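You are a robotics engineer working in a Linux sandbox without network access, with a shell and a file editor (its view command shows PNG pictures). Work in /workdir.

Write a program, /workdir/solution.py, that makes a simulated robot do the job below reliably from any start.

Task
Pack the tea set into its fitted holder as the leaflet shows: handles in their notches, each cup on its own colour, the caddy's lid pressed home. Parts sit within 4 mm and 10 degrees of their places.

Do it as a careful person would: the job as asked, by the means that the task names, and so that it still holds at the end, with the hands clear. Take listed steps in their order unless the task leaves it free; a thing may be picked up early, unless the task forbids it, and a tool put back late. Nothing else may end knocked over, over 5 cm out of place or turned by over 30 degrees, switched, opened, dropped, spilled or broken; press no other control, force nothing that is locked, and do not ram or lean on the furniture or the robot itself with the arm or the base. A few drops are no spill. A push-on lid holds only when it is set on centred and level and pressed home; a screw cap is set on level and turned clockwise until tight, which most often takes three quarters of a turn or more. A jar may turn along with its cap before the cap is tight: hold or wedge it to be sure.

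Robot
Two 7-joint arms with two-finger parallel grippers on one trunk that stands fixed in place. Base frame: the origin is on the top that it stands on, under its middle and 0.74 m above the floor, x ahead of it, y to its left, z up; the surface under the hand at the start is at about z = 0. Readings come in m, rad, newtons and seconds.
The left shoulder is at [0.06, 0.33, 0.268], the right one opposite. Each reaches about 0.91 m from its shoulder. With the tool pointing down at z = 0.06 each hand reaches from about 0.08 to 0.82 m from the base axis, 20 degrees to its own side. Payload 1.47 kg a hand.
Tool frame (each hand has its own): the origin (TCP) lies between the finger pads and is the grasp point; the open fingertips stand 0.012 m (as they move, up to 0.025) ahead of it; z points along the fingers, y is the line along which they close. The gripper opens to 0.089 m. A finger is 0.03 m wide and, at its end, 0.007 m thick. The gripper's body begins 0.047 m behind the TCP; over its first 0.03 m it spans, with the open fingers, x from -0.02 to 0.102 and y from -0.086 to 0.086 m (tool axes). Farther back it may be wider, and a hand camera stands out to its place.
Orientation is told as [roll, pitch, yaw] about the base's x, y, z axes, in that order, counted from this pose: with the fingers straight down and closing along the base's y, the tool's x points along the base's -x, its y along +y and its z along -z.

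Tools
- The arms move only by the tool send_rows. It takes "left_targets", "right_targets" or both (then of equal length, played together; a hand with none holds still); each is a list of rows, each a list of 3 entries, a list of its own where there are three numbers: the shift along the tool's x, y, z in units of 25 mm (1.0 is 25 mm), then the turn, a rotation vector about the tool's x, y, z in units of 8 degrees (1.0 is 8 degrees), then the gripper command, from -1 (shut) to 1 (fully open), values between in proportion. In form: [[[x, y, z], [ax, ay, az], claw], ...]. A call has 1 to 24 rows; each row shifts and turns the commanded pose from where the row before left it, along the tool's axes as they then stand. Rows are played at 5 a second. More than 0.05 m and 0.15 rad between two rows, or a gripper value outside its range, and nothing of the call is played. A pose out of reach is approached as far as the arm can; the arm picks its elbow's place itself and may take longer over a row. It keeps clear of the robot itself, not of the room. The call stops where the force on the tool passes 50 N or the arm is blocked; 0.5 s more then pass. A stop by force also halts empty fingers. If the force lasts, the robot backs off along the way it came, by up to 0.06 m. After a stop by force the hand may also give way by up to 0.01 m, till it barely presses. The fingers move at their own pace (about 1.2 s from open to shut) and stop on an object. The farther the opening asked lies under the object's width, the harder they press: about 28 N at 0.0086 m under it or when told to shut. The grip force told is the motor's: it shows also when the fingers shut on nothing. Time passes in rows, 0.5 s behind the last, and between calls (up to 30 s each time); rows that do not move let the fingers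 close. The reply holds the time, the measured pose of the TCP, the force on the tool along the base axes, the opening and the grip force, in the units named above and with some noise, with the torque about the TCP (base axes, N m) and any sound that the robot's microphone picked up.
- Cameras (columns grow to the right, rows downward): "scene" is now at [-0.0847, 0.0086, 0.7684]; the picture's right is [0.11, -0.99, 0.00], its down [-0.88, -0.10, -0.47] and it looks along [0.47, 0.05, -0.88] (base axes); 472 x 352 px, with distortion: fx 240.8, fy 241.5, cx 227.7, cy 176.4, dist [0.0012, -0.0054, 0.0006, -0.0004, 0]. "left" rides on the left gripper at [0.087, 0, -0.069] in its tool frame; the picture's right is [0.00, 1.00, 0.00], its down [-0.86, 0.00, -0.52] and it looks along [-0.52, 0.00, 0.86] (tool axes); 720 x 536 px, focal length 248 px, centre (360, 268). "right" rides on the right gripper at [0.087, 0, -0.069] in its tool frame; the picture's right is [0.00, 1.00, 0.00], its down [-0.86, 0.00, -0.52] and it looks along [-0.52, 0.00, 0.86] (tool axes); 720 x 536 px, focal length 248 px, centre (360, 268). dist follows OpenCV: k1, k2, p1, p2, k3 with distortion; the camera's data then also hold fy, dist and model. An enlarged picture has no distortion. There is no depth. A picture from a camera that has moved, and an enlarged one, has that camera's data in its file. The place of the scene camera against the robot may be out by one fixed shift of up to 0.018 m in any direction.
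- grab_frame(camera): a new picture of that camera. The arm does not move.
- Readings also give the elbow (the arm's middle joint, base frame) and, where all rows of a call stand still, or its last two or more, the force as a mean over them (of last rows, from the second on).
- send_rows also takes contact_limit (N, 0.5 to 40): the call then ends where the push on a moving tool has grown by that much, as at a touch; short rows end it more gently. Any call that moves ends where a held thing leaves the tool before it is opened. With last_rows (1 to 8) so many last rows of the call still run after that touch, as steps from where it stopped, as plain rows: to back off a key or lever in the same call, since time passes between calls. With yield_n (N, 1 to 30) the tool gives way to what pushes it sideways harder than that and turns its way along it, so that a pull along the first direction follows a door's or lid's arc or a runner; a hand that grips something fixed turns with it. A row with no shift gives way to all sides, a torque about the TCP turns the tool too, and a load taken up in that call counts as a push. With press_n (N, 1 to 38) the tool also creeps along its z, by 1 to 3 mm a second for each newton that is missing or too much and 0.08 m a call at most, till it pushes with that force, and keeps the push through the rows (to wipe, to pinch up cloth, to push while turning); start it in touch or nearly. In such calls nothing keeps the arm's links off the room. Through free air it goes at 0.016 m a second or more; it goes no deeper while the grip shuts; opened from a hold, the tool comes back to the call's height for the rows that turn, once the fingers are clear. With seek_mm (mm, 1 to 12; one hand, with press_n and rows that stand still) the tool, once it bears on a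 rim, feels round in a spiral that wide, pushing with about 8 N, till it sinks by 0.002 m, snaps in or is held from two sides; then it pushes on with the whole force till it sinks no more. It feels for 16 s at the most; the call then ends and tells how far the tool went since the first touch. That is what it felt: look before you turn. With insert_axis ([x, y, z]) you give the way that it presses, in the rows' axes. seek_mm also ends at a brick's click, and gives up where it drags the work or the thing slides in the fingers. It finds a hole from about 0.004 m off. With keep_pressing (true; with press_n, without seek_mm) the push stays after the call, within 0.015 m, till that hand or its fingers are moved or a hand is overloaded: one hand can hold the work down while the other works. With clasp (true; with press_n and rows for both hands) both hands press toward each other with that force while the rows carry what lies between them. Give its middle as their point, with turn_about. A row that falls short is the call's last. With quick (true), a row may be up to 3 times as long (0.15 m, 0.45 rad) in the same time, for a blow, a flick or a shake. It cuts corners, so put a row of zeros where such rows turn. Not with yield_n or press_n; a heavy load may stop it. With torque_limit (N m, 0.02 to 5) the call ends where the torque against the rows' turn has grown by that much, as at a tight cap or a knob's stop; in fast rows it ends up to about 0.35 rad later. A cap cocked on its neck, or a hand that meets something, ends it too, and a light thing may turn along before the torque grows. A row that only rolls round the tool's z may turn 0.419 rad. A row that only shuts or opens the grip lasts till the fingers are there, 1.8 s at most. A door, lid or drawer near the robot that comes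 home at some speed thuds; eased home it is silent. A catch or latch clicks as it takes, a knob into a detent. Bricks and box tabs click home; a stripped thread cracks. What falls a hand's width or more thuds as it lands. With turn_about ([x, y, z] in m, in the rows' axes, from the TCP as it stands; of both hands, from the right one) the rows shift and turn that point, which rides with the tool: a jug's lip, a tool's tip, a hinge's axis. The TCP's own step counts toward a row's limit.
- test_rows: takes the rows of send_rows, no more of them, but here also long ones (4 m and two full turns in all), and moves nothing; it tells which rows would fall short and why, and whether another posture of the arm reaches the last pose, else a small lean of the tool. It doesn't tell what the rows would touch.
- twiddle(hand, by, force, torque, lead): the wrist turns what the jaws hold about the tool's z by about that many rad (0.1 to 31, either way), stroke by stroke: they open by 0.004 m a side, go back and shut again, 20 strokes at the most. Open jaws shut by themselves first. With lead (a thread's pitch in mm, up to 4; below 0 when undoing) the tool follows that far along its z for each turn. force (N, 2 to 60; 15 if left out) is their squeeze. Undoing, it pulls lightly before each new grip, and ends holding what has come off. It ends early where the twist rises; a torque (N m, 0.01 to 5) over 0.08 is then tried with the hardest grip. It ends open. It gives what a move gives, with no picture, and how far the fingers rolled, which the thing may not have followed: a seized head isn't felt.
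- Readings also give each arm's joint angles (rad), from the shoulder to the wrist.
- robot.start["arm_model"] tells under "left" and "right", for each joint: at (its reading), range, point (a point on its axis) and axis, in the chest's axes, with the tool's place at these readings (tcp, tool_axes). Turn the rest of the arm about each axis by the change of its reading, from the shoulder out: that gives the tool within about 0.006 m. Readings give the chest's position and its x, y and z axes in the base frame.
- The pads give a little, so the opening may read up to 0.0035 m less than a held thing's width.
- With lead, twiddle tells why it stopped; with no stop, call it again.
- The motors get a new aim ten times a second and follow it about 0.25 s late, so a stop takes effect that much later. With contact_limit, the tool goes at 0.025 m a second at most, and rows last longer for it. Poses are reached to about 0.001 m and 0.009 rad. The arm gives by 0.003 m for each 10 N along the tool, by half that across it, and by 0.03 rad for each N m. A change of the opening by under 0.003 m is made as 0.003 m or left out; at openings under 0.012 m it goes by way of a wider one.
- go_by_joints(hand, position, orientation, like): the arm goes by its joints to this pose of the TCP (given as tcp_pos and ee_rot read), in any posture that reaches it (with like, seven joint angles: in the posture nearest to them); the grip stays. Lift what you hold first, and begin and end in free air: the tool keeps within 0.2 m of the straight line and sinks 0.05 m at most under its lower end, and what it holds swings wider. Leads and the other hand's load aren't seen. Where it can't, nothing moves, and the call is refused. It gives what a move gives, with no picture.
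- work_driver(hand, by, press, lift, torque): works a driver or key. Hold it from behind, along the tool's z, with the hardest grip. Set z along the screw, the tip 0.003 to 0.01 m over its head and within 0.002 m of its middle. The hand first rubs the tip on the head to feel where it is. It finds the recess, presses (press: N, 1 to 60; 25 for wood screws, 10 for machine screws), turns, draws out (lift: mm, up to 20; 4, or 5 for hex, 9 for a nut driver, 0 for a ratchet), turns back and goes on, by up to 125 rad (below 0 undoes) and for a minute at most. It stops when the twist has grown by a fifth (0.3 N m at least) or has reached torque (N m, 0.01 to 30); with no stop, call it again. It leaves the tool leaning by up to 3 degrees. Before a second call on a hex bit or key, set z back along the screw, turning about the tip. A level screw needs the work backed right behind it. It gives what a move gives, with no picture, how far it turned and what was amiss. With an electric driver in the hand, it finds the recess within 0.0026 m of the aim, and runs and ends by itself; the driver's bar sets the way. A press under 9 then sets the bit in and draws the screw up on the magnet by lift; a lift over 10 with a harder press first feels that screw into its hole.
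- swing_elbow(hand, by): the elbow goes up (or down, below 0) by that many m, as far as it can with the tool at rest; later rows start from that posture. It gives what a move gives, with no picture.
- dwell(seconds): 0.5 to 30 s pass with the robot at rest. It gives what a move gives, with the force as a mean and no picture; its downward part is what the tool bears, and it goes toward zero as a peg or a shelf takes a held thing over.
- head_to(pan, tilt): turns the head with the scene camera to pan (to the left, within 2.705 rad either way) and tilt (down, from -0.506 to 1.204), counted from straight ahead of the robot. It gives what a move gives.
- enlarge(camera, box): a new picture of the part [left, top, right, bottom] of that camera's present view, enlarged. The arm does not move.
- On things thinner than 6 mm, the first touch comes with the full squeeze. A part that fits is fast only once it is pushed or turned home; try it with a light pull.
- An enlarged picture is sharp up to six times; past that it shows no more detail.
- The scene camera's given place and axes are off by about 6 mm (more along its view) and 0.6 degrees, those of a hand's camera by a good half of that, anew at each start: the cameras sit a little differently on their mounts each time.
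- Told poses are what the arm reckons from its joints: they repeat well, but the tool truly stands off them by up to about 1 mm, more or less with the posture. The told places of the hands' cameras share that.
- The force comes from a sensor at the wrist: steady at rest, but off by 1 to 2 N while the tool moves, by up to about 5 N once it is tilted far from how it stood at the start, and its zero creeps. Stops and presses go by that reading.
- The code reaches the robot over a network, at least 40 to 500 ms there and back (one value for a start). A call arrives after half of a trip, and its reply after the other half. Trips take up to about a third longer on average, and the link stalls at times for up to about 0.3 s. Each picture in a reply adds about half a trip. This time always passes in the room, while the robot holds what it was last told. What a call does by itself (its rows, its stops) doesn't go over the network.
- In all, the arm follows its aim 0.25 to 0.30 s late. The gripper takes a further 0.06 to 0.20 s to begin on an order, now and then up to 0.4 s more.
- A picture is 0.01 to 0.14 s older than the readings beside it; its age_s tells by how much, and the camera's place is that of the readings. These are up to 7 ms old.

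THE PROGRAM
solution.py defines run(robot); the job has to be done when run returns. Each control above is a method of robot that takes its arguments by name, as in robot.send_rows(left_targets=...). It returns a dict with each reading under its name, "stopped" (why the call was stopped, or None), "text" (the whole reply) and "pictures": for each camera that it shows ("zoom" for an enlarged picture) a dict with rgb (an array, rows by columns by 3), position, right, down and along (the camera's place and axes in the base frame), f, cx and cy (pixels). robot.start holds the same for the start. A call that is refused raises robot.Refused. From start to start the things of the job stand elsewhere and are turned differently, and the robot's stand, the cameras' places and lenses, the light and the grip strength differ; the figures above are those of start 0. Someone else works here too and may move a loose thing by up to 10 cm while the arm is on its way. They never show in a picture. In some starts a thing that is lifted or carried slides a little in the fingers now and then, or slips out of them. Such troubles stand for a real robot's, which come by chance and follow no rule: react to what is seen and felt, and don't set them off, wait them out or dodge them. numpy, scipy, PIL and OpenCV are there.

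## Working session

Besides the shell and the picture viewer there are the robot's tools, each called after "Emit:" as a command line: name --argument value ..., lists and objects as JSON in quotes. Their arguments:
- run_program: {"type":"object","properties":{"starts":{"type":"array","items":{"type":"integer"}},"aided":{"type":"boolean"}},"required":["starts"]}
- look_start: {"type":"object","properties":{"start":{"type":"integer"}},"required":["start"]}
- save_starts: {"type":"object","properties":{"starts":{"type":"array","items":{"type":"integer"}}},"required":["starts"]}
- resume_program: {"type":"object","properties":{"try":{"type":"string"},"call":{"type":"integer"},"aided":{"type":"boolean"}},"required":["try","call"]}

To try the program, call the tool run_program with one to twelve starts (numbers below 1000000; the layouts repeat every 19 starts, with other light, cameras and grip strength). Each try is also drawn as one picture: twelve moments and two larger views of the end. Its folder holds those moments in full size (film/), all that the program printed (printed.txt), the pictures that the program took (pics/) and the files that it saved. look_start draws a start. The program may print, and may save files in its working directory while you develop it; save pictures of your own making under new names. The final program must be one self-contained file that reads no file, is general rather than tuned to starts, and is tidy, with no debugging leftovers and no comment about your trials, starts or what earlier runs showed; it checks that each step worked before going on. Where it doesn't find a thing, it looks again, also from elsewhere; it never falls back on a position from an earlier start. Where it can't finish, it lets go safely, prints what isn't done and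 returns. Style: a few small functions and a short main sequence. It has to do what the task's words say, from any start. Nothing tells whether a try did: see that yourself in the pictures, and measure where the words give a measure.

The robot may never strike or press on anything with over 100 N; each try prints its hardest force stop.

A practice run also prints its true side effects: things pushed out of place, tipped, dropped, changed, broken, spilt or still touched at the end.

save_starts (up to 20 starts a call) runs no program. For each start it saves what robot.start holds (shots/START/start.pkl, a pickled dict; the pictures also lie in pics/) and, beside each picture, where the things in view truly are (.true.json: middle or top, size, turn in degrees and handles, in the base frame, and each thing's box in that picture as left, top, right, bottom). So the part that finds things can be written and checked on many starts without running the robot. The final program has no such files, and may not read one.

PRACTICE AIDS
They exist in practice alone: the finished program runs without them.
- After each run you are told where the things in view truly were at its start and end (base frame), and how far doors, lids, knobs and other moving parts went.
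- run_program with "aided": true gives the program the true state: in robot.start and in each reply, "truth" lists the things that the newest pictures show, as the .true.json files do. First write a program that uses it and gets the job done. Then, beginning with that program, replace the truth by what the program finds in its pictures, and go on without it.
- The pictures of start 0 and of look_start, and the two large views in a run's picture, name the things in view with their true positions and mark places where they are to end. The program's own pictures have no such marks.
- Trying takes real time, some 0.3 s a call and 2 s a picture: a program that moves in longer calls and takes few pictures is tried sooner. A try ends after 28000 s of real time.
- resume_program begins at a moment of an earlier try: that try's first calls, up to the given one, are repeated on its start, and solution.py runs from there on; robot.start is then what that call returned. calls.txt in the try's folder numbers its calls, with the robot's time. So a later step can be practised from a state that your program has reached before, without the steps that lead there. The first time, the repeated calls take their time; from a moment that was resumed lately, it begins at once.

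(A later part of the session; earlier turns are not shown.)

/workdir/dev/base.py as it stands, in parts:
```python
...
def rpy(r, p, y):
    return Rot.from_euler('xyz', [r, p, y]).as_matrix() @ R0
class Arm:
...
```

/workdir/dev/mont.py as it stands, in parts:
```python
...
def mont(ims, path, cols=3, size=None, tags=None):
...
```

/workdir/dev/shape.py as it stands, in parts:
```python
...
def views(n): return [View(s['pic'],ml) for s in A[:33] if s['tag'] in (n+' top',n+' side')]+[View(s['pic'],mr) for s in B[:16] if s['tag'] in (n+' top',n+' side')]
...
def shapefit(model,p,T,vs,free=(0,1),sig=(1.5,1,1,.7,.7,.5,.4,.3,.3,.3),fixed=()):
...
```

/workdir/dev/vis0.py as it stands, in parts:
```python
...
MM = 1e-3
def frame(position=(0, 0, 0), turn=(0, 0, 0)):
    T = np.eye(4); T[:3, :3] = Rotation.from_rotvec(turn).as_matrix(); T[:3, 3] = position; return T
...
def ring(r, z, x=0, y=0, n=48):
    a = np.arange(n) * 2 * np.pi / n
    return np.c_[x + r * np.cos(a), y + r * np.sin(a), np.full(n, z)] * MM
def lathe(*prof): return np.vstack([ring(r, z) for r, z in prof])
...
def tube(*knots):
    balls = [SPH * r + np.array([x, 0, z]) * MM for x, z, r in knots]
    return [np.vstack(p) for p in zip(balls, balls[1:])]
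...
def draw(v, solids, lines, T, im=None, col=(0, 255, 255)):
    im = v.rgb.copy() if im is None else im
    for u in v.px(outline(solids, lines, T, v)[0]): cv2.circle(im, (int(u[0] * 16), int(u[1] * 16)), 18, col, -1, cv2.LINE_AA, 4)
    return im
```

View /workdir/view/a.png

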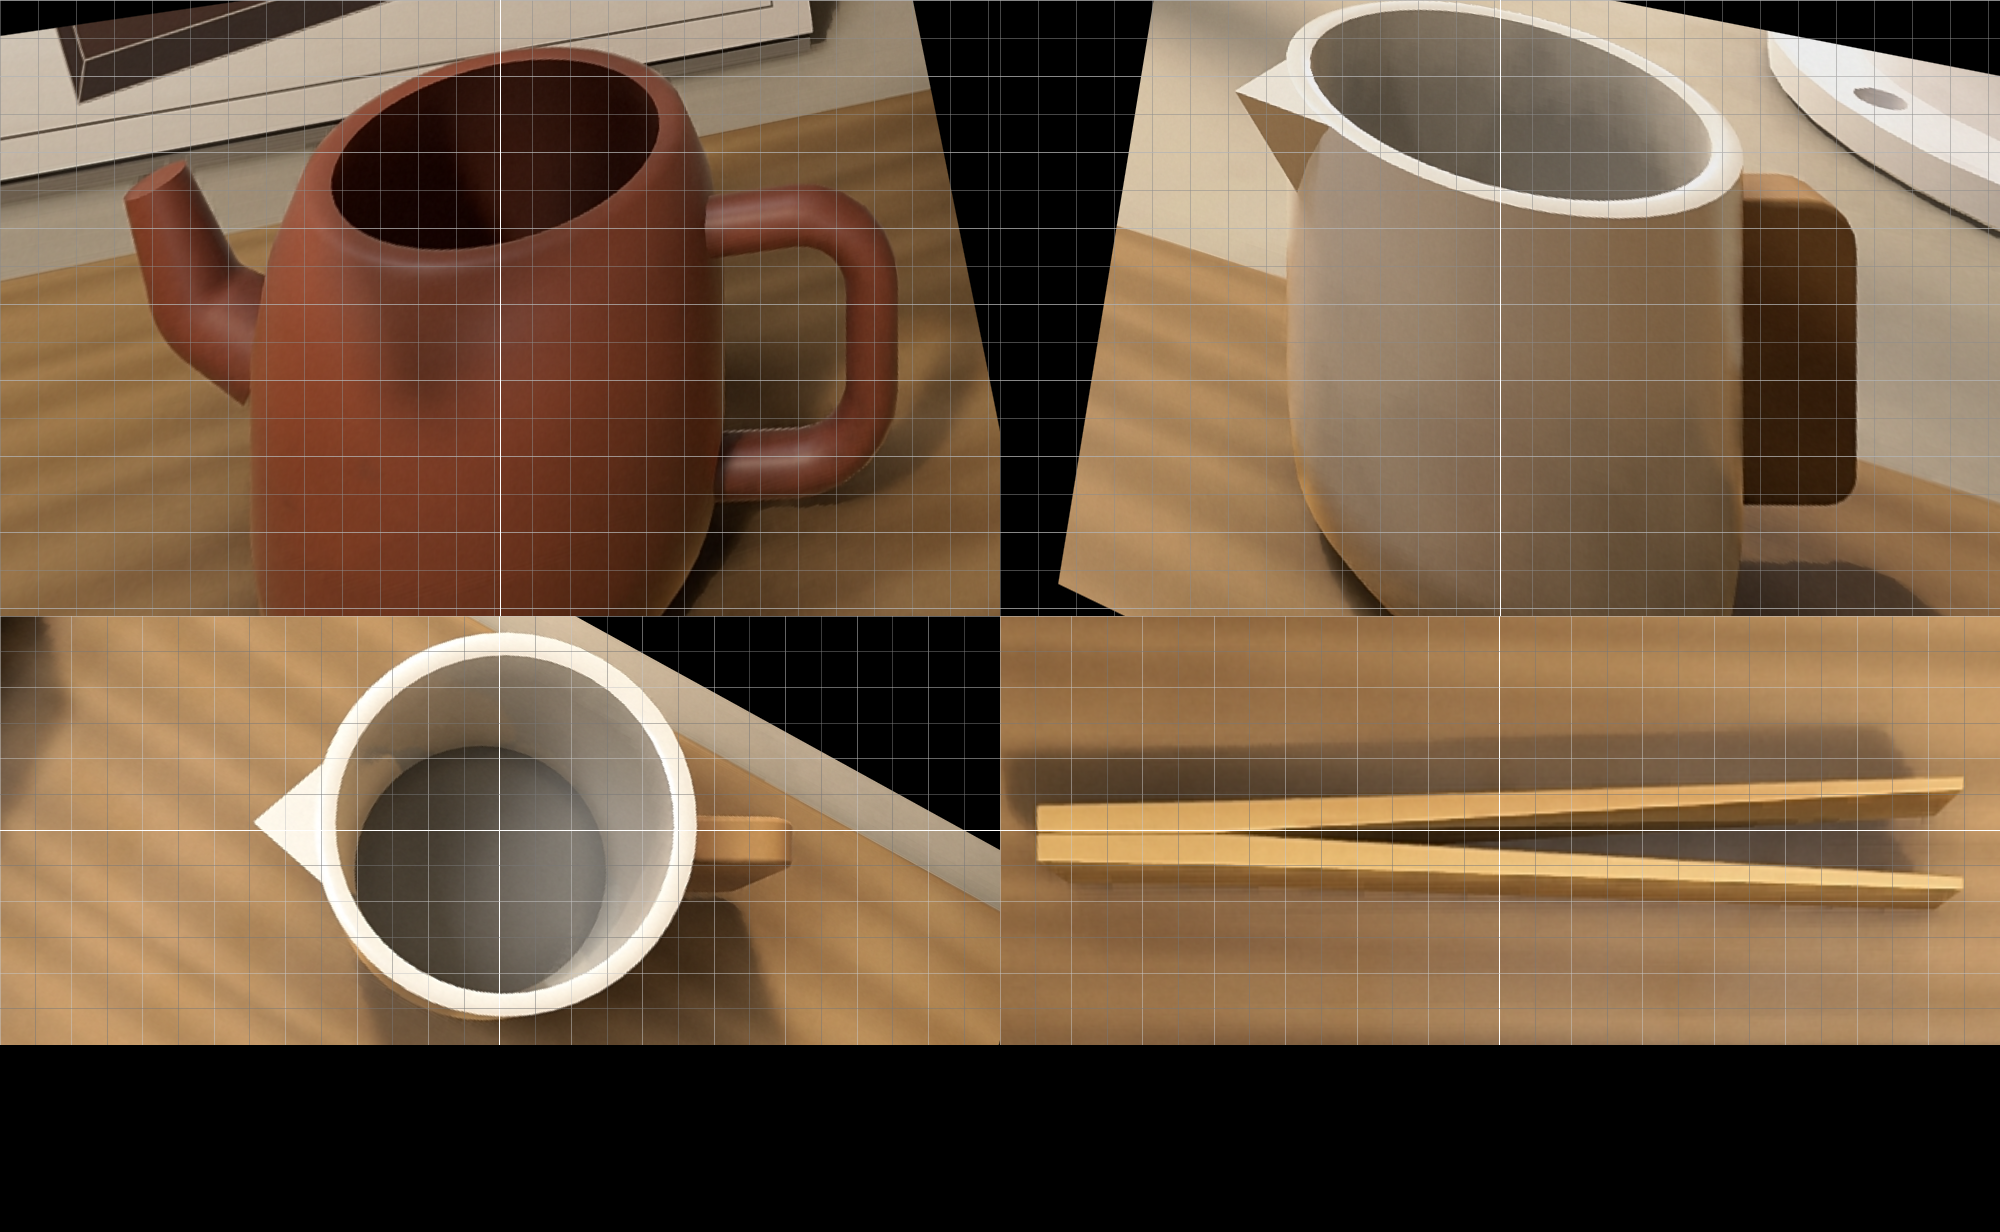

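```bash
cd /workdir; cat > dev/shape4.py <<'EOF'
import sys; sys.path.insert(0,'dev')
from shape import *
ims=[]
def prism(poly,z0,z1): return np.array([[x,y,z] for x,y in poly for z in (z0,z1)])*MM
def go(n,c,model,p,yaw=0,free=(0,1,5),**k):
    vs=views(n); T=frame([*c,.006],[0,0,np.radians(yaw)])
    print(n,end=' '); p,T=shapefit(model,p,T,vs,free,sig=(1.5,1.2,1,1,.7,.7,.5,.5,.4,.3,.3,.3),**k)
    ims.extend(draw(v,*model(p),T) for v in vs); return p,T
go('clay teapot',(.4247,.2),lambda p:([lathe((p[0],0),(p[1],4),(p[2],12),(p[3],24),(p[4],36),(p[5],46),(p[6],51))]
   +tube((27,p[7],p[8]),(p[9],p[10],p[8]),(p[11],p[12],p[8]),(p[13],33,p[8]),(p[13],20,p[8]),(p[14],13,p[8]),(40,p[15],p[8]),(27,p[16],p[8]))
   +tube((-30,p[17],5.5),(p[18],31,p[19]),(p[20],43,p[21])),[ring(p[22],p[23])]),[23,26,28,28.5,27.5,25,22.5, 40.5,3.3,40,42,46,39,48.4,46,10.2,9.4, 23,-40.5,4.8,-44.2,4,20,51.5],110)
go('white pitcher',(.2345,.217),lambda p:([lathe((p[0],0),(p[1],5),(p[2],25),(p[3],58)),
   np.array([[x,y,z] for y in (-p[4],p[4]) for x,z in ((24,p[5]),(p[6]-4,p[5]),(p[6],p[5]+4),(p[6],p[7]-5),(p[6]-5,p[7]),(24,p[7]))])*MM,
   np.array([[-24,-p[8],p[9]],[-24,p[8],p[9]],[p[10],0,p[9]],[-25,0,p[11]]])*MM],[ring(p[3],58),ring(p[12],58)]),[23,25.5,26.3,26,3.5,8,43,46,9,57.5,-34.5,44,23],119)
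def tongs(p):
    arm=lambda s:[(-65,0),(-65,s*p[0]),(65,s*p[1]),(65,s*p[2]),(p[3],0)]
    return [prism(arm(s),0,p[4]) for s in (-1,1)],[np.array([[x,y,p[4]] for x,y in arm(1)[1:]+arm(-1)[3:0:-1]])*MM]
go('bamboo tongs',(.465,-.02),tongs,[3.9,8,6.3,-42,15],-90)
mont(ims,'view/a.png',2)
EOF
python3 dev/shape4.py
```

```text
clay teapot [424.67 200.01   6.  ] yaw 110.1 [ 23.64  27.36  28.37  28.62  28.43  25.87  23.95  40.54   3.36  41.18
  42.32  46.44  38.9   48.22  45.71  10.1    9.38  24.2  -38.8    5.26
 -44.3    4.21  19.96  51.58] w 0.83 rms 0.15
white pitcher [234.51 216.96   6.  ] yaw 118.4 [ 21.17  25.17  26.21  26.06   3.26   7.47  43.5   46.23   8.82  58.11
 -34.07  42.16  22.97] w 0.83 rms 0.15
bamboo tongs [464.77 -19.84   6.  ] yaw -90.0 [  3.78   7.88   6.09 -40.58  14.39] w 0.85 rms 0.09
```

View /workdir/view/a.png

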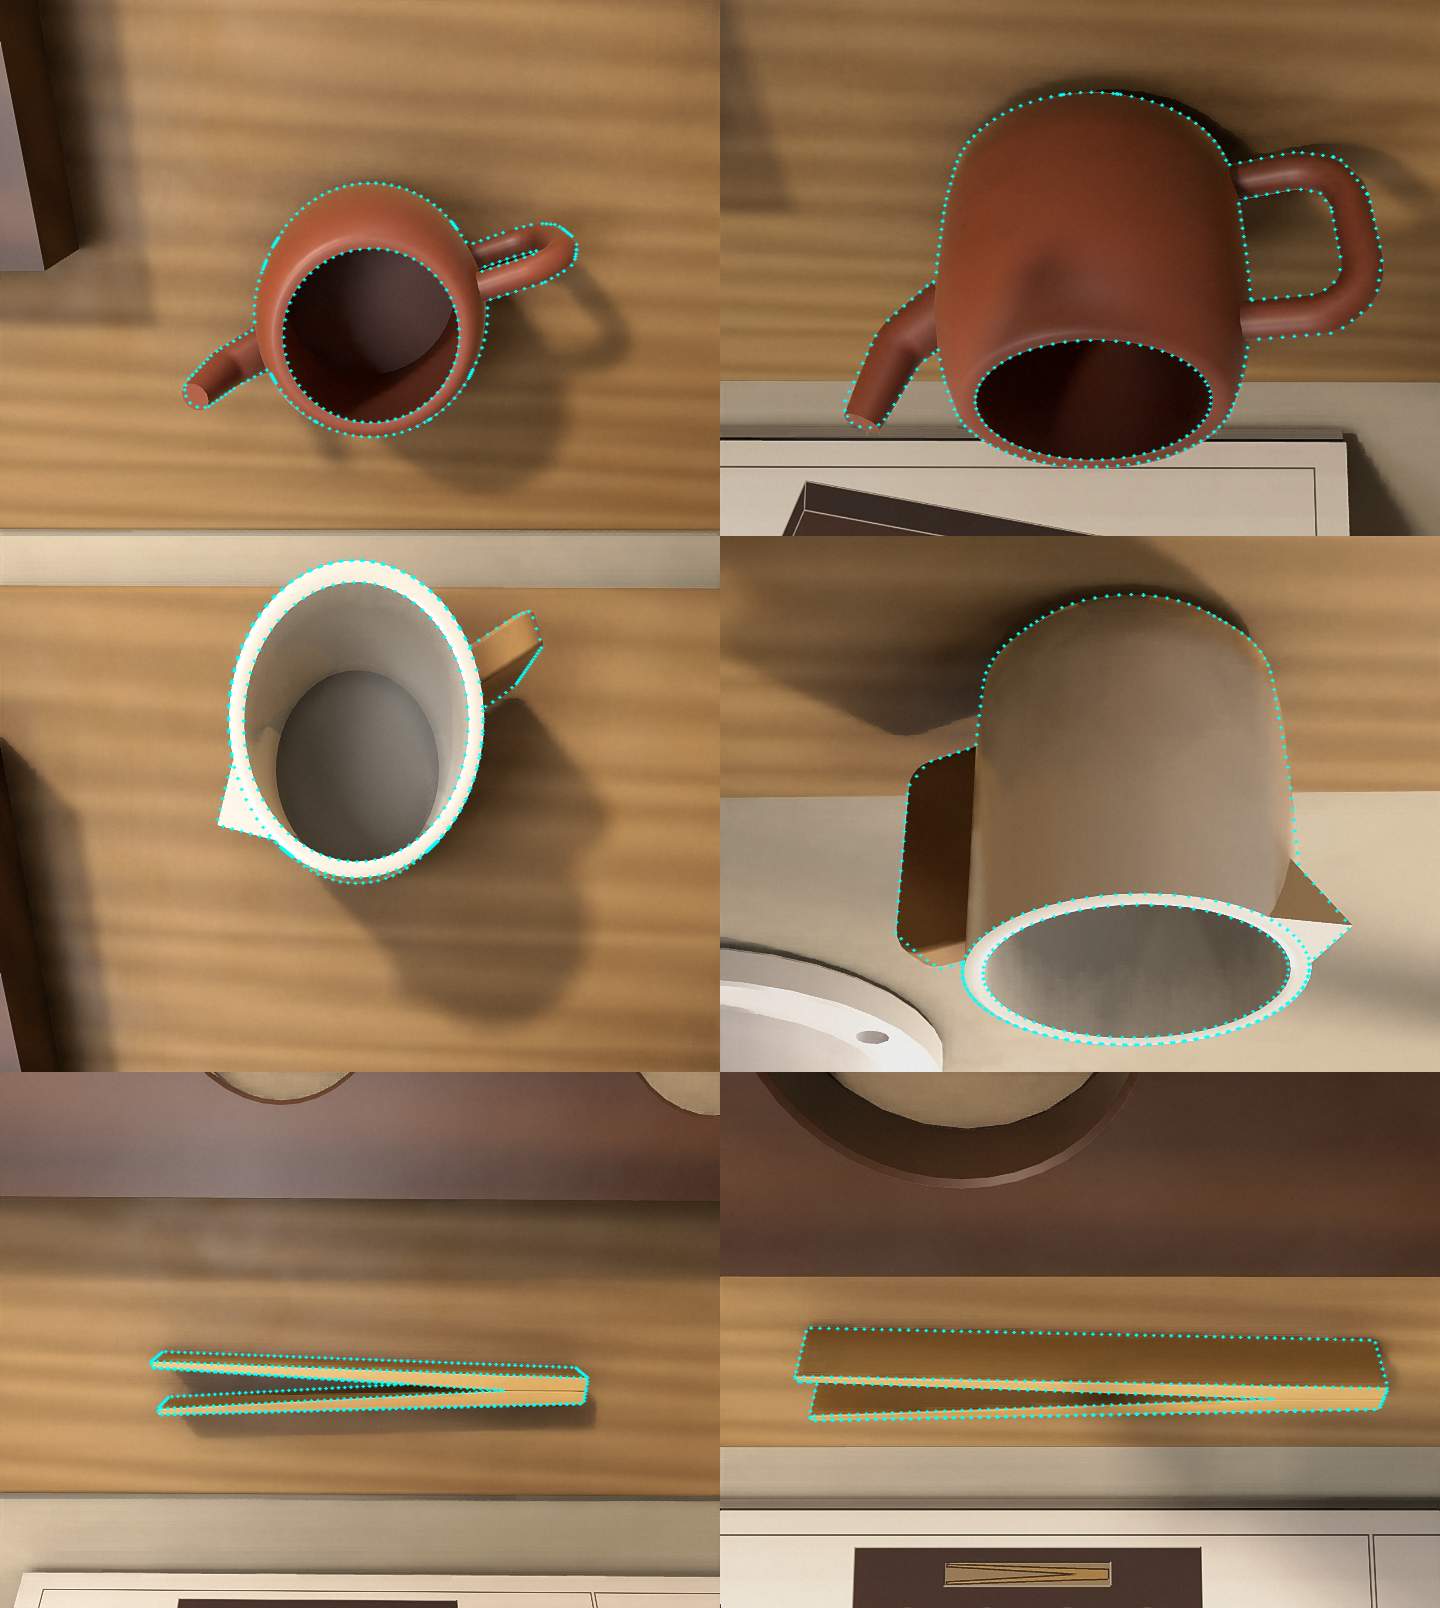

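```bash
cd /workdir; cat dev/base.py > solution.py; cat >> solution.py <<'EOF'
import re
def run(robot):
    L, R = Arm(robot, 'left'), Arm(robot, 'right')
    def rows_for(A, stops):
        rows = []; p, Rm = A.p, A.R
        for q, Rq in stops:
            rows.append([list(Rm.T @ (np.array(q) - p) / 0.025), list(Rot.from_matrix(Rm.T @ Rq).as_rotvec() / np.radians(8)), 1]); p, Rm = np.array(q), Rq
        return rows
    spots = [(0.165, 0.361, 0.03, 0, 0), (0.181, 0.38, 0.048, -15, 0), (0.182, 0.284, 0.048, -15, 0), (0.193, 0.335, 0.03, -23, 0), (0.175, 0.235, 0.03, 0, 0), (0.166, 0.451, 0.03, 0, 0), (0.077, 0.207, 0.04, 0, 0),
             (0.187, 0.29, 0.045, -24, 0), (0.182, 0.327, 0.045, -16, 0), (0.187, 0.116, 0.045, -25, 0), (0.24, 0.33, 0.04, 0, 0), (0.309, 0.487, 0.04, 0, 23), (0.513, 0.264, 0.045, 23, 0), (0.33, -0.12, 0.06, 0, 0), (0.246, -0.12, 0.06, 0, 0)]
    for A, B, s in ((L, R, 1), (R, L, -1)):
        B.go([0.30, -s * 0.55, 0.30], rpy(0, 0, 0)); B.go([0.10, -s * 0.65, 0.30], rpy(0, 0, -s * 1.0))
        A.go([0.35, s * 0.25, 0.25], rpy(0, 0, 0)); A.go(None, rpy(0, 0, s * 2.6))
        for x, y, z, tx, ty in spots[:15 if A is L else 9]:
            out = []
            for yaw in range(-30, 331, 30):
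                y0 = 2.6 * s; y1 = s * np.radians(yaw)
                tilt = Rot.from_rotvec(np.radians([-ty, tx, 0])).as_matrix()
                Rg = tilt @ rpy(0, 0, y1); pg = np.array([x, y, z])
                stops = [((A.p + [x, y, 0.2]) / 2, rpy(0, 0, (y0 + y1) / 2)), ([x, y, 0.16], rpy(0, 0, y1)), (pg - 0.05 * Rg[:, 2], Rg), (pg, Rg)]
                t = robot.test_rows(**{A.side + '_targets': rows_for(A, stops)})['text']
                m = re.search(r'\(row (\d): (.*?); short by ([\d.]+) m and ([\d.]+) rad; (.*?)\)', t)
                out.append('ok' if not m else f"r{m[1]}{'B' if 'body' in m[2] else m[2][:18]}{float(m[3])*1000:.0f}/{m[4]}{'+' if m[5].startswith('another') else ''}")
                if m and yaw == 180: print('   ', t)
            print(A.side, (x, y, tx, ty), ' '.join(out))
        A.go([0.35, s * 0.3, 0.3], rpy(0, 0, 0))
        B.go([0.30, -s * 0.55, 0.30], rpy(0, 0, 0))
EOF
```

```text
(no output)
```

Emit:
run_program --starts '[0]'

```text
start 0: the program ran to its end; ended at 134 s after 324 calls; force stops 0; side effects: none; picture: runs/006_start0/film.png
truly, at the start (base frame, m): clay teapot middle [0.466, 0.24, 0.032], turned -78.0 degrees; deep infuser middle [0.422, 0.442, 0.021], turned -43.0 degrees; clay teapot lid middle [0.494, 0.377, 0.02], turned -177.0 degrees; white pitcher middle [0.239, 0.248, 0.035], turned -170.0 degrees; shallow sieve middle [0.225, 0.421, 0.015], turned -51.0 degrees; small white cup middle [0.404, -0.357, 0.024], turned -133.0 degrees; small green cup middle [0.39, -0.255, 0.024], turned 153.0 degrees; small blue cup middle [0.289, -0.247, 0.024], turned 37.0 degrees; small yellow cup middle [0.379, -0.179, 0.024], turned -105.0 degrees; red tea caddy middle [0.445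, -0.18, 0.034], turned -90.0 degrees; bamboo tongs middle [0.493, -0.035, 0.014], turned -80.0 degrees; gold caddy lid middle [0.182, -0.081, 0.011], turned -14.0 degrees; tea set leaflet middle [0.625, 0.03, 0.133], turned -90.0 degrees; fitted tea holder middle [0.32, 0.03, 0.02], turned -90.0 degrees; tea board middle [0.35, 0.03, 0.003], turned -90.0 degrees
truly, at the end (base frame, m): clay teapot middle [0.466, 0.24, 0.032], turned -78.0 degrees; deep infuser middle [0.422, 0.442, 0.021], turned -43.0 degrees; clay teapot lid middle [0.494, 0.377, 0.02], turned -177.0 degrees; white pitcher middle [0.239, 0.248, 0.035], turned -170.0 degrees; shallow sieve middle [0.225, 0.421, 0.015], turned -51.0 degrees; small white cup middle [0.404, -0.357, 0.024], turned -133.0 degrees; small green cup middle [0.39, -0.255, 0.024], turned 153.0 degrees; small blue cup middle [0.289, -0.247, 0.024], turned 37.0 degrees; small yellow cup middle [0.379, -0.179, 0.024], turned -105.0 degrees; red tea caddy middle [0.445, -0.18, 0.034], turned -90.0 degrees; bamboo tongs middle [0.493, -0.035, 0.014], turned -80.0 degrees; gold caddy lid middle [0.182, -0.081, 0.011], turned -14.0 degrees; fitted tea holder middle [0.32, 0.03, 0.02], turned -90.0 degrees; tea board middle [0.35, 0.03, 0.003], turned -90.0 degrees
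se from here)
right (0.166, 0.451, 0, 0) r2the arm would meet211/0.89 r2the arm would meet210/0.733 r2the arm is stretch90/0.244 r2the arm would meet145/0.314 r2the arm would meet177/0.244 r2the arm would meet174/0.105 r2the arm would meet110/0.0 r2the arm would meet108/0.087 r2the arm would meet118/0.175 r2the arm is stretch95/0.209 r2the arm would meet131/0.367 r2the arm would meet160/0.576 r2the arm would meet177/0.75
    right hand would fall short: row 2, 3, 4 (row 2: the arm would meet the other arm; short by 0.056 m and 0.07 rad; no clear posture reaches the last pose from here; it does with the tool turned by [0.524, 0.0, 0.0] rad about the base axes)
right (0.077, 0.207, 0, 0) r2the arm would meet66/0.367 r2the arm would meet49/0.227 r2the arm would meet113/0.419 r2the arm would meet103/0.297 r2the arm would meet67/0.122 r2the arm would meet76/0.07 r2the arm would meet88/0.0 r2the arm would meet56/0.07 r2the arm would meet57/0.105 r2the arm would meet58/0.175 r2the arm would meet60/0.244 r2the arm would meet48/0.227 r2B77/0.436
    right hand would fall short: row 3, 4 (row 3: the arm would meet the other arm; short by 0.066 m and 0.384 rad; no clear posture reaches the last pose from here; it does with the tool turned by [0.471, 0.0, 0.209] rad about the base axes)
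right (0.187, 0.29, -24, 0) r2the arm would meet41/0.209 r2the arm would meet80/0.367 r2the arm would meet62/0.209 r2the arm would meet18/0.052 r2the arm would meet12/0.017 r2the arm would meet23/0.017 r3the arm would meet56/0.332 r3the arm would meet66/0.384 r3the arm would meet66/0.384 r3the arm would meet65/0.384 r2the arm would meet14/0.052 r2the arm would meet24/0.105 r2B67/0.349
    right hand would fall short: row 2, 3, 4 (row 2: the arm would meet the other arm; short by 0.025 m and 0.017 rad; no clear posture reaches the last pose from here; it does with the tool turned by [0.349, 0.367, 0.105] rad about the base axes)
right (0.182, 0.327, -16, 0) r2the arm would meet96/0.471 r2the arm would meet112/0.471 r2the arm would meet97/0.332 r2the arm would meet11/0.035 r2the arm would meet49/0.087 r2the arm would meet60/0.052 r2the arm would meet6/0.0 r2the arm would meet25/0.017 r2the arm would meet23/0.035 r2the arm would meet8/0.017 r2the arm would meet44/0.157 r2the arm would meet56/0.227 r2B78/0.401
right go [ 0.35 -0.3   0.3 ] -> [0.3504, -0.3004, 0.3003] [0.001, -0.004, 0.0] None 131.9 []
left go [0.3  0.55 0.3 ] -> [0.3004, 0.5498, 0.2993] [0.001, 0.005, 0.002] None 134.3 []
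```

```bash
cd /workdir; grep -v "^right (" runs/006_start0/printed.txt | sed 's/the arm would meet/M/g; s/the arm is stretch/S/g' | cut -c1-330 | head -36
```

```text
right go [ 0.3  -0.55  0.3 ] -> [0.3001, -0.5492, 0.301] [0.0, 0.0, -0.003] None 3.7 []
right go [ 0.1  -0.65  0.3 ] -> [0.1001, -0.6502, 0.3005] [0.0, -0.002, -0.995] None 6.9 []
left go [0.35 0.25 0.25] -> [0.3493, 0.2501, 0.2501] [-0.003, -0.002, 0.0] None 8.4 []
left go [0.35 0.25 0.25] -> [0.3497, 0.2506, 0.2498] [0.005, -0.002, 2.601] None 13.0 []
    left hand would fall short: row 2, 3, 4 (row 2: M the robot's body; short by 0.026 m and 0.052 rad; no clear posture reaches the last pose from here; it does with the tool turned by [0.0, 0.262, 0.0] rad about the base axes)
left (0.165, 0.361, 0, 0) r2B75/0.942 r2B55/0.576 r2B36/0.279 r2B63/0.384 r2B63/0.244 r2B41/0.087 r2B26/0.0 r2B26/0.052 r2B24/0.105 r2B11/0.07 r2B47/0.401 r2B61/0.646 r2B42/0.524
    left hand would fall short: row 3, 4 (row 3: M the robot's body; short by 0.062 m and 0.262 rad; no clear posture reaches the last pose from here; it does with the tool turned by [-0.244, 0.0, -0.07] rad about the base axes)
left (0.181, 0.38, -15, 0) r2B68/0.855 r2B56/0.576 r2B30/0.244 r3B60/0.227 r2B42/0.157 r2B21/0.035 r3B51/0.192 r3B62/0.262 r3B60/0.227 r3B56/0.209 r2B12/0.105 r2B36/0.384 r3B53/0.209
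    left hand would fall short: row 3, 4 (row 3: M the robot's body; short by 0.058 m and 0.244 rad; no clear posture reaches the last pose from here; it does with the tool turned by [0.0, 0.262, 0.0] rad about the base axes)
left (0.182, 0.284, -15, 0) r2B41/0.593 r2B15/0.175 r3B56/0.209 r2B18/0.122 r2B8/0.035 r3B53/0.209 r3B54/0.209 r3B58/0.244 r3B65/0.244 r2B12/0.087 r2B14/0.14 r3B67/0.262 r2B27/0.384
    left hand would fall short: row 3, 4 (row 3: joint 4 at its end (1 is at the shoulder); short by 0.077 m and 0.349 rad; no clear posture reaches the last pose from here; it does with the tool turned by [-0.349, 0.367, -0.14] rad about the base axes)
left (0.193, 0.335, -23, 0) r2B50/0.716 r2B34/0.419 r2B11/0.105 r3B79/0.367 r2B24/0.105 r3B85/0.384 r3joint 4 at its end75/0.349 r3joint 4 at its end77/0.349 r3B77/0.349 r3B80/0.367 r2B13/0.122 r3B84/0.384 r2B9/0.14
    left hand would fall short: row 3, 4 (row 3: joint 2, 4 at its end (1 is at the shoulder); short by 0.007 m and 0.0 rad; another posture of the arm reaches the last pose)
left (0.175, 0.235, 0, 0) r2B19/0.279 r3joint 2, 4 at its 7/0.0+ r3B20/0.0 r3B74/0.0 r3joint 2, 4 at its 7/0.0+ r3joint 2, 4 at its 7/0.0+ r3joint 2, 4 at its 7/0.0+ r3joint 2, 4 at its 7/0.0+ r3B20/0.0 r3B69/0.0 r3joint 4, 7 at its 11/0.0+ r2B8/0.105 r2B27/0.367
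    left hand would fall short: row 4 (row 4: joint 2, 4 at its end (1 is at the shoulder); short by 0.036 m and 0.0 rad; another posture of the arm reaches the last pose)
left (0.166, 0.451, 0, 0) r2B96/0.995+ r2B78/0.681+ r2B63/0.436 r2B17/0.087 r4joint 2, 4 at its 36/0.0+ r4joint 2, 4 at its 36/0.0+ r4joint 2, 4 at its 36/0.0+ r4joint 2, 4 at its 36/0.0+ r4joint 2, 4 at its 36/0.0+ r4joint 2, 4 at its 36/0.0+ r4joint 2, 4 at its 36/0.0+ r4joint 2, 4 at its 36/0.0+ r4joint 2, 4 at its 36/0.0+
    left hand would fall short: row 2, 3, 4 (row 2: M the robot's body; short by 0.054 m and 0.105 rad; no clear posture reaches the last pose from here; it does with the tool turned by [0.524, 0.0, 0.0] rad about the base axes)
left (0.077, 0.207, 0, 0) r2B83/0.855 r2B102/0.855 r2B67/0.454 r3B51/0.0+ r3B54/0.0+ r3B54/0.0+ r3joint 2, 4 at its 27/0.0 r2B54/0.105 r2B85/0.297 r2B92/0.489 r2B96/0.663 r2B71/0.628 r2B91/0.925
    left hand would fall short: row 3, 4 (row 3: M the robot's body; short by 0.063 m and 0.367 rad; no clear posture reaches the last pose from here; it does with the tool turned by [0.0, 0.524, 0.0] rad about the base axes)
left (0.187, 0.29, -24, 0) r2B41/0.611 r2B21/0.262 r3B63/0.367 r2B27/0.192 r2B8/0.035 r3B62/0.349 r3B63/0.367 r3B63/0.367 r3B69/0.401 r2B9/0.07 r2B12/0.122 r3joint 4 at its end59/0.332 r2B23/0.332
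    left hand would fall short: row 2, 3, 4 (row 2: M the robot's body; short by 0.004 m and 0.0 rad; no clear posture reaches the last pose from here; it does with the tool turned by [-0.349, 0.367, -0.105] rad about the base axes)
left (0.182, 0.327, -16, 0) r2B56/0.785 r2B35/0.419 r2B16/0.14 r2B28/0.192 r2B32/0.14 r2B10/0.017 r2B7/0.0 r2B4/0.0 r2B5/0.017 r2B10/0.07 r2B27/0.262 r2B17/0.192 r2B17/0.227
left (0.187, 0.116, -25, 0) ok ok ok ok ok ok ok ok ok ok r3B7/0.035+ r3B32/0.192+ r3B45/0.262+
left (0.24, 0.33, 0, 0) ok r4B43/0.0 ok ok ok ok ok ok ok ok ok r4B10/0.0+ r4joint 4, 7 at its 41/0.0+
left (0.309, 0.487, 0, 23) r3joint 2, 7 at its 78/0.401+ ok ok ok ok ok ok ok ok ok ok ok ok
left (0.513, 0.264, 23, 0) ok ok ok ok ok ok ok ok ok ok ok ok ok
left (0.33, -0.12, 0, 0) ok ok ok ok ok ok ok ok ok ok ok ok ok
left (0.246, -0.12, 0, 0) ok ok ok ok ok ok ok ok ok ok ok ok r2B10/0.07+
left go [0.35 0.3  0.3 ] -> [0.3501, 0.3, 0.2997] [0.0, 0.0, 0.0] None 77.0 []
right go [ 0.3  -0.55  0.3 ] -> [0.3003, -0.5496, 0.3007] [-0.005, 0.002, -0.002] None 79.5 []
left go [0.3  0.55 0.3 ] -> [0.2997, 0.5499, 0.2989] [-0.002, 0.0, 0.002] None 81.8 []
left go [0.1  0.65 0.3 ] -> [0.0996, 0.6498, 0.2987] [-0.005, 0.0, 1.002] None 84.2 []
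right go [ 0.35 -0.25  0.25] -> [0.3489, -0.25, 0.2505] [-0.007, 0.002, 0.002] None 86.8 []
right go [ 0.35 -0.25  0.25] -> [0.3497, -0.2502, 0.2508] [0.005, 0.002, -2.602] None 91.5 []
    right hand would fall short: row 2, 3, 4 (row 2: M the other arm; short by 0.068 m and 0.052 rad; no clear posture reaches the last pose from here; it does with the tool turned by [0.367, 0.367, 0.0] rad about the base axes)
    right hand would fall short: row 2, 3, 4 (row 2: M the other arm; short by 0.052 m and 0.035 rad; no clear posture reaches the last pose from here; it does with the tool turned by [0.349, 0.367, 0.087] rad about the base axes)
```

```bash
cd /workdir; python3 -c "
import pickle
for s in range(19):
    d=pickle.load(open(f'shots/{s}/start.pkl','rb'))
    print(s,*[str(d[h+k]).replace(' ','') for h in ('left','right') for k in ('_tcp_pos','_ee_rot','_joint angles')],d['pictures']['left']['f'],d['pictures']['right']['f'])
"
```

```text
0 [0.4307,0.1698,0.2599] [0.0,0.0,0.0] [0.681,-0.248,-0.25,2.201,-0.065,1.183,-2.677] [0.3728,-0.1219,0.341] [0.003,0.001,-0.009] [1.066,-0.38,-0.389,2.061,-0.14,1.436,-2.412] 248.5 248.5
1 [0.4326,0.1637,0.2635] [0.0,0.002,0.002] [0.686,-0.232,-0.243,2.176,-0.059,1.194,-2.67] [0.4096,-0.2148,0.2725] [0.0,0.0,0.0] [1.368,-0.609,-0.845,2.255,-0.454,1.344,-2.41] 248.5 248.5
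2 [0.41,0.2162,0.2891] [0.0,0.0,0.003] [1.342,-0.597,-0.81,2.215,-0.428,1.382,-2.428] [0.3821,-0.0869,0.3165] [0.0,0.0,0.0] [0.801,-0.26,-0.134,2.054,-0.035,1.344,-2.463] 248.5 248.5
3 [0.3575,0.2938,0.3341] [0.0,0.0,0.0] [1.096,-0.829,-0.621,2.253,-0.443,1.611,-2.515] [0.3823,-0.0846,0.3387] [0.0,0.0,0.0] [0.789,-0.251,-0.12,1.984,-0.03,1.407,-2.463] 248.5 248.5
4 [0.4625,0.0126,0.2941] [0.0,-0.002,0.0] [0.456,0.117,0.227,1.714,-0.028,1.312,-2.454] [0.4504,-0.4559,0.2648] [0.0,0.0,0.0] [-1.302,-0.363,0.874,2.159,0.293,1.236,2.581] 248.5 248.5
5 [0.4197,0.195,0.2588] [0.0,0.0,0.0] [1.367,-0.501,-0.855,2.248,-0.391,1.26,-2.442] [0.4265,-0.1793,0.2941] [0.0,0.0,0.0] [1.428,-0.466,-0.859,2.124,-0.356,1.349,-2.435] 248.5 248.5
6 [0.4355,0.1568,0.2954] [0.0,0.0,0.0] [0.696,-0.229,-0.237,2.08,-0.056,1.283,-2.662] [0.3668,-0.1374,0.3568] [0.0,-0.001,0.0] [1.026,-0.421,-0.361,2.051,-0.145,1.489,-2.436] 248.5 248.5
7 [0.3982,0.4992,0.3365] [0.0,-0.002,0.0] [-1.035,-0.389,0.463,2.07,0.173,1.426,2.513] [0.4977,0.0253,0.2852] [-0.002,0.002,0.0] [0.445,0.312,0.288,1.492,-0.091,1.353,-2.4] 248.5 248.5
8 [0.3702,0.1274,0.3217] [0.0,0.0,0.0] [1.066,-0.405,-0.398,2.135,-0.155,1.386,-2.414] [0.3574,-0.1607,0.3221] [0.0,0.0,-0.002] [1.059,-0.52,-0.417,2.21,-0.206,1.417,-2.416] 248.5 248.5
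9 [0.4027,0.2284,0.2885] [0.0,-0.001,0.0] [1.421,-0.716,-0.852,2.238,-0.522,1.443,-2.358] [0.482,-0.0939,0.3519] [0.0,0.0,0.002] [0.417,0.021,0.094,1.662,-0.002,1.459,-2.632] 248.5 248.5
10 [0.388,0.0531,0.3203] [0.0,0.0,0.0] [0.567,-0.171,0.122,1.96,0.021,1.353,-2.459] [0.3429,-0.1893,0.3492] [0.0,0.0,0.0] [1.089,-0.625,-0.436,2.187,-0.25,1.534,-2.405] 248.5 248.5
11 [0.3433,0.1883,0.3548] [0.0,0.0,0.0] [1.058,-0.609,-0.412,2.168,-0.232,1.543,-2.423] [0.389,-0.0487,0.3282] [0.0,0.0,0.0] [0.637,-0.159,0.065,1.925,0.01,1.375,-2.442] 248.5 248.5
12 [0.2688,0.6718,0.3282] [0.0,0.0,0.005] [-1.712,-0.33,0.583,2.026,0.182,1.395,1.958] [0.389,-0.0498,0.2888] [0.0,0.0,-0.002] [0.63,-0.155,0.07,2.035,0.01,1.264,-2.445] 248.5 248.5
13 [0.442,0.1368,0.2834] [0.0,0.0,0.0] [0.705,-0.173,-0.218,2.063,-0.038,1.248,-2.641] [0.4139,-0.2054,0.2985] [0.002,0.0,0.0] [1.4,-0.583,-0.833,2.169,-0.424,1.403,-2.41] 248.5 248.5
14 [0.4476,0.1185,0.2601] [0.0,0.0,0.0] [0.55,-0.113,-0.047,2.072,-0.005,1.183,-2.637] [0.4221,-0.1907,0.3029] [0.0,-0.002,-0.002] [1.435,-0.524,-0.853,2.124,-0.394,1.395,-2.414] 248.5 248.5
15 [0.3509,0.1736,0.3466] [0.0,0.0,0.0] [1.084,-0.565,-0.428,2.162,-0.223,1.504,-2.41] [0.3613,-0.1507,0.3104] [0.0,0.0,0.004] [1.009,-0.476,-0.377,2.222,-0.173,1.37,-2.44] 248.5 248.5
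16 [0.3849,0.2566,0.309] [0.0,-0.003,0.002] [1.405,-0.85,-0.798,2.238,-0.571,1.573,-2.334] [0.3838,-0.0784,0.3255] [0.0,0.0,0.0] [0.754,-0.236,-0.082,2.009,-0.019,1.368,-2.463] 248.5 248.5
17 [0.4129,0.2085,0.2823] [0.0,0.0,0.0] [0.66,-0.372,-0.283,2.238,-0.106,1.264,-2.714] [0.404,-0.2243,0.3047] [-0.003,0.002,-0.002] [1.353,-0.642,-0.794,2.19,-0.447,1.45,-2.412] 248.5 248.5
18 [0.3788,0.102,0.31] [0.0,-0.002,0.002] [0.773,-0.298,-0.131,2.108,-0.04,1.33,-2.482] [0.4151,-0.2047,0.2722] [0.0,0.0,-0.002] [1.389,-0.565,-0.857,2.232,-0.429,1.326,-2.414] 248.5 248.5
```

```bash
cd /workdir; cat > solution.py <<'EOF'
import numpy as np, pickle
from scipy.spatial.transform import Rotation
DOWN = np.diag([-1.0, 1.0, -1.0, 1.0])
inv = np.linalg.inv
def frame(position=(0, 0, 0), roll=0, pitch=0, yaw=0):
    T = np.eye(4); T[:3, :3] = Rotation.from_euler('xyz', [roll, pitch, yaw]).as_matrix(); T[:3, 3] = position; return T
def wrap(a): return (a + np.pi) % (2 * np.pi) - np.pi
class Hand:
    def __init__(s, robot, side):
        s.robot, s.side = robot, side; s.base = np.array(robot.start['arm_model'][side]['point'][0][:2]); s.sign = np.sign(s.base[1]); s.note(robot.start)
    def note(s, r):
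        s.pose = frame(r[s.side + '_tcp_pos'], *r[s.side + '_ee_rot']) @ DOWN; s.reply = r
    def polar(s, T):
        d = T[:2, 3] - s.base; az = np.arctan2(d[1], d[0]); r, p, y = Rotation.from_matrix((T @ DOWN)[:3, :3]).as_euler('xyz')
        return np.array([np.hypot(*d), az, T[2, 3], r, p, wrap(y - az - np.pi)])
    def unpolar(s, q):
        return frame([*(s.base + q[0] * np.array([np.cos(q[1]), np.sin(q[1])])), q[2]], q[3], q[4], q[5] + q[1] + np.pi) @ DOWN
    def move(s, goal):
        a, b = s.polar(s.pose), s.polar(goal); d = b - a
        n = int(max(np.linalg.norm([d[0], d[1] * max(a[0], b[0]), d[2]]) / 0.04, (np.hypot(d[3], d[4]) + abs(d[5] + d[1])) / 0.14)) + 1
        path = [s.unpolar(q) for q in np.linspace(a, b, n + 1)]
        steps = [inv(p) @ q for p, q in zip(path, path[1:])]
        rows = [[list(t[:3, 3] / 0.025), list(Rotation.from_matrix(t[:3, :3]).as_rotvec(degrees=True) / 8), 1] for t in steps]
        for i in range(0, n, 24): s.note(s.robot.send_rows(**{s.side + '_targets': rows[i:i + 24]}))
        print(s.side, np.round(goal[:3, 3], 3), s.reply[s.side + '_tcp_pos'], s.reply[s.side + '_joint angles'], s.reply['stopped'], s.reply['time_s'])
    def home(s):
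        s.note(s.robot.go_by_joints(hand=s.side, position=[0.32, s.sign * 0.48, 0.33], orientation=[0, 0, np.pi], like=[-0.5, -0.5, 0, 2.2, 0, 1.4, -0.5]))
        print('home', s.side, s.reply[s.side + '_tcp_pos'], s.reply[s.side + '_joint angles'], s.reply['stopped'], s.reply['time_s'])
def run(robot):
    H = [Hand(robot, 'left'), Hand(robot, 'right')]; S = []
    for h in H:
        h.move(frame([0, 0, 0.35 - h.pose[2, 3]]) @ h.pose); h.home()
    for h in H:
        s = h.sign
        for x, y, z, yaw in ((0.36, 0.33, 0.33, 180), (0.34, 0.25, 0.33, 90), (0.33, 0.02, 0.26, 0), (0.34, 0.02, 0.26, 180)):
            h.move(frame([x, s * y, z], yaw=np.radians(s * yaw)) @ DOWN)
            r = robot.enlarge(camera=h.side, box=[160, 20, 560, 318])
            S.append(dict(side=h.side, pic=r['pictures']['zoom'], pose=h.pose, truth=r.get('truth')))
        h.move(frame([0.32, s * 0.48, 0.33], yaw=np.pi) @ DOWN)
    pickle.dump(S, open('views.pkl', 'wb'))
EOF
```

```text
(no output)
```

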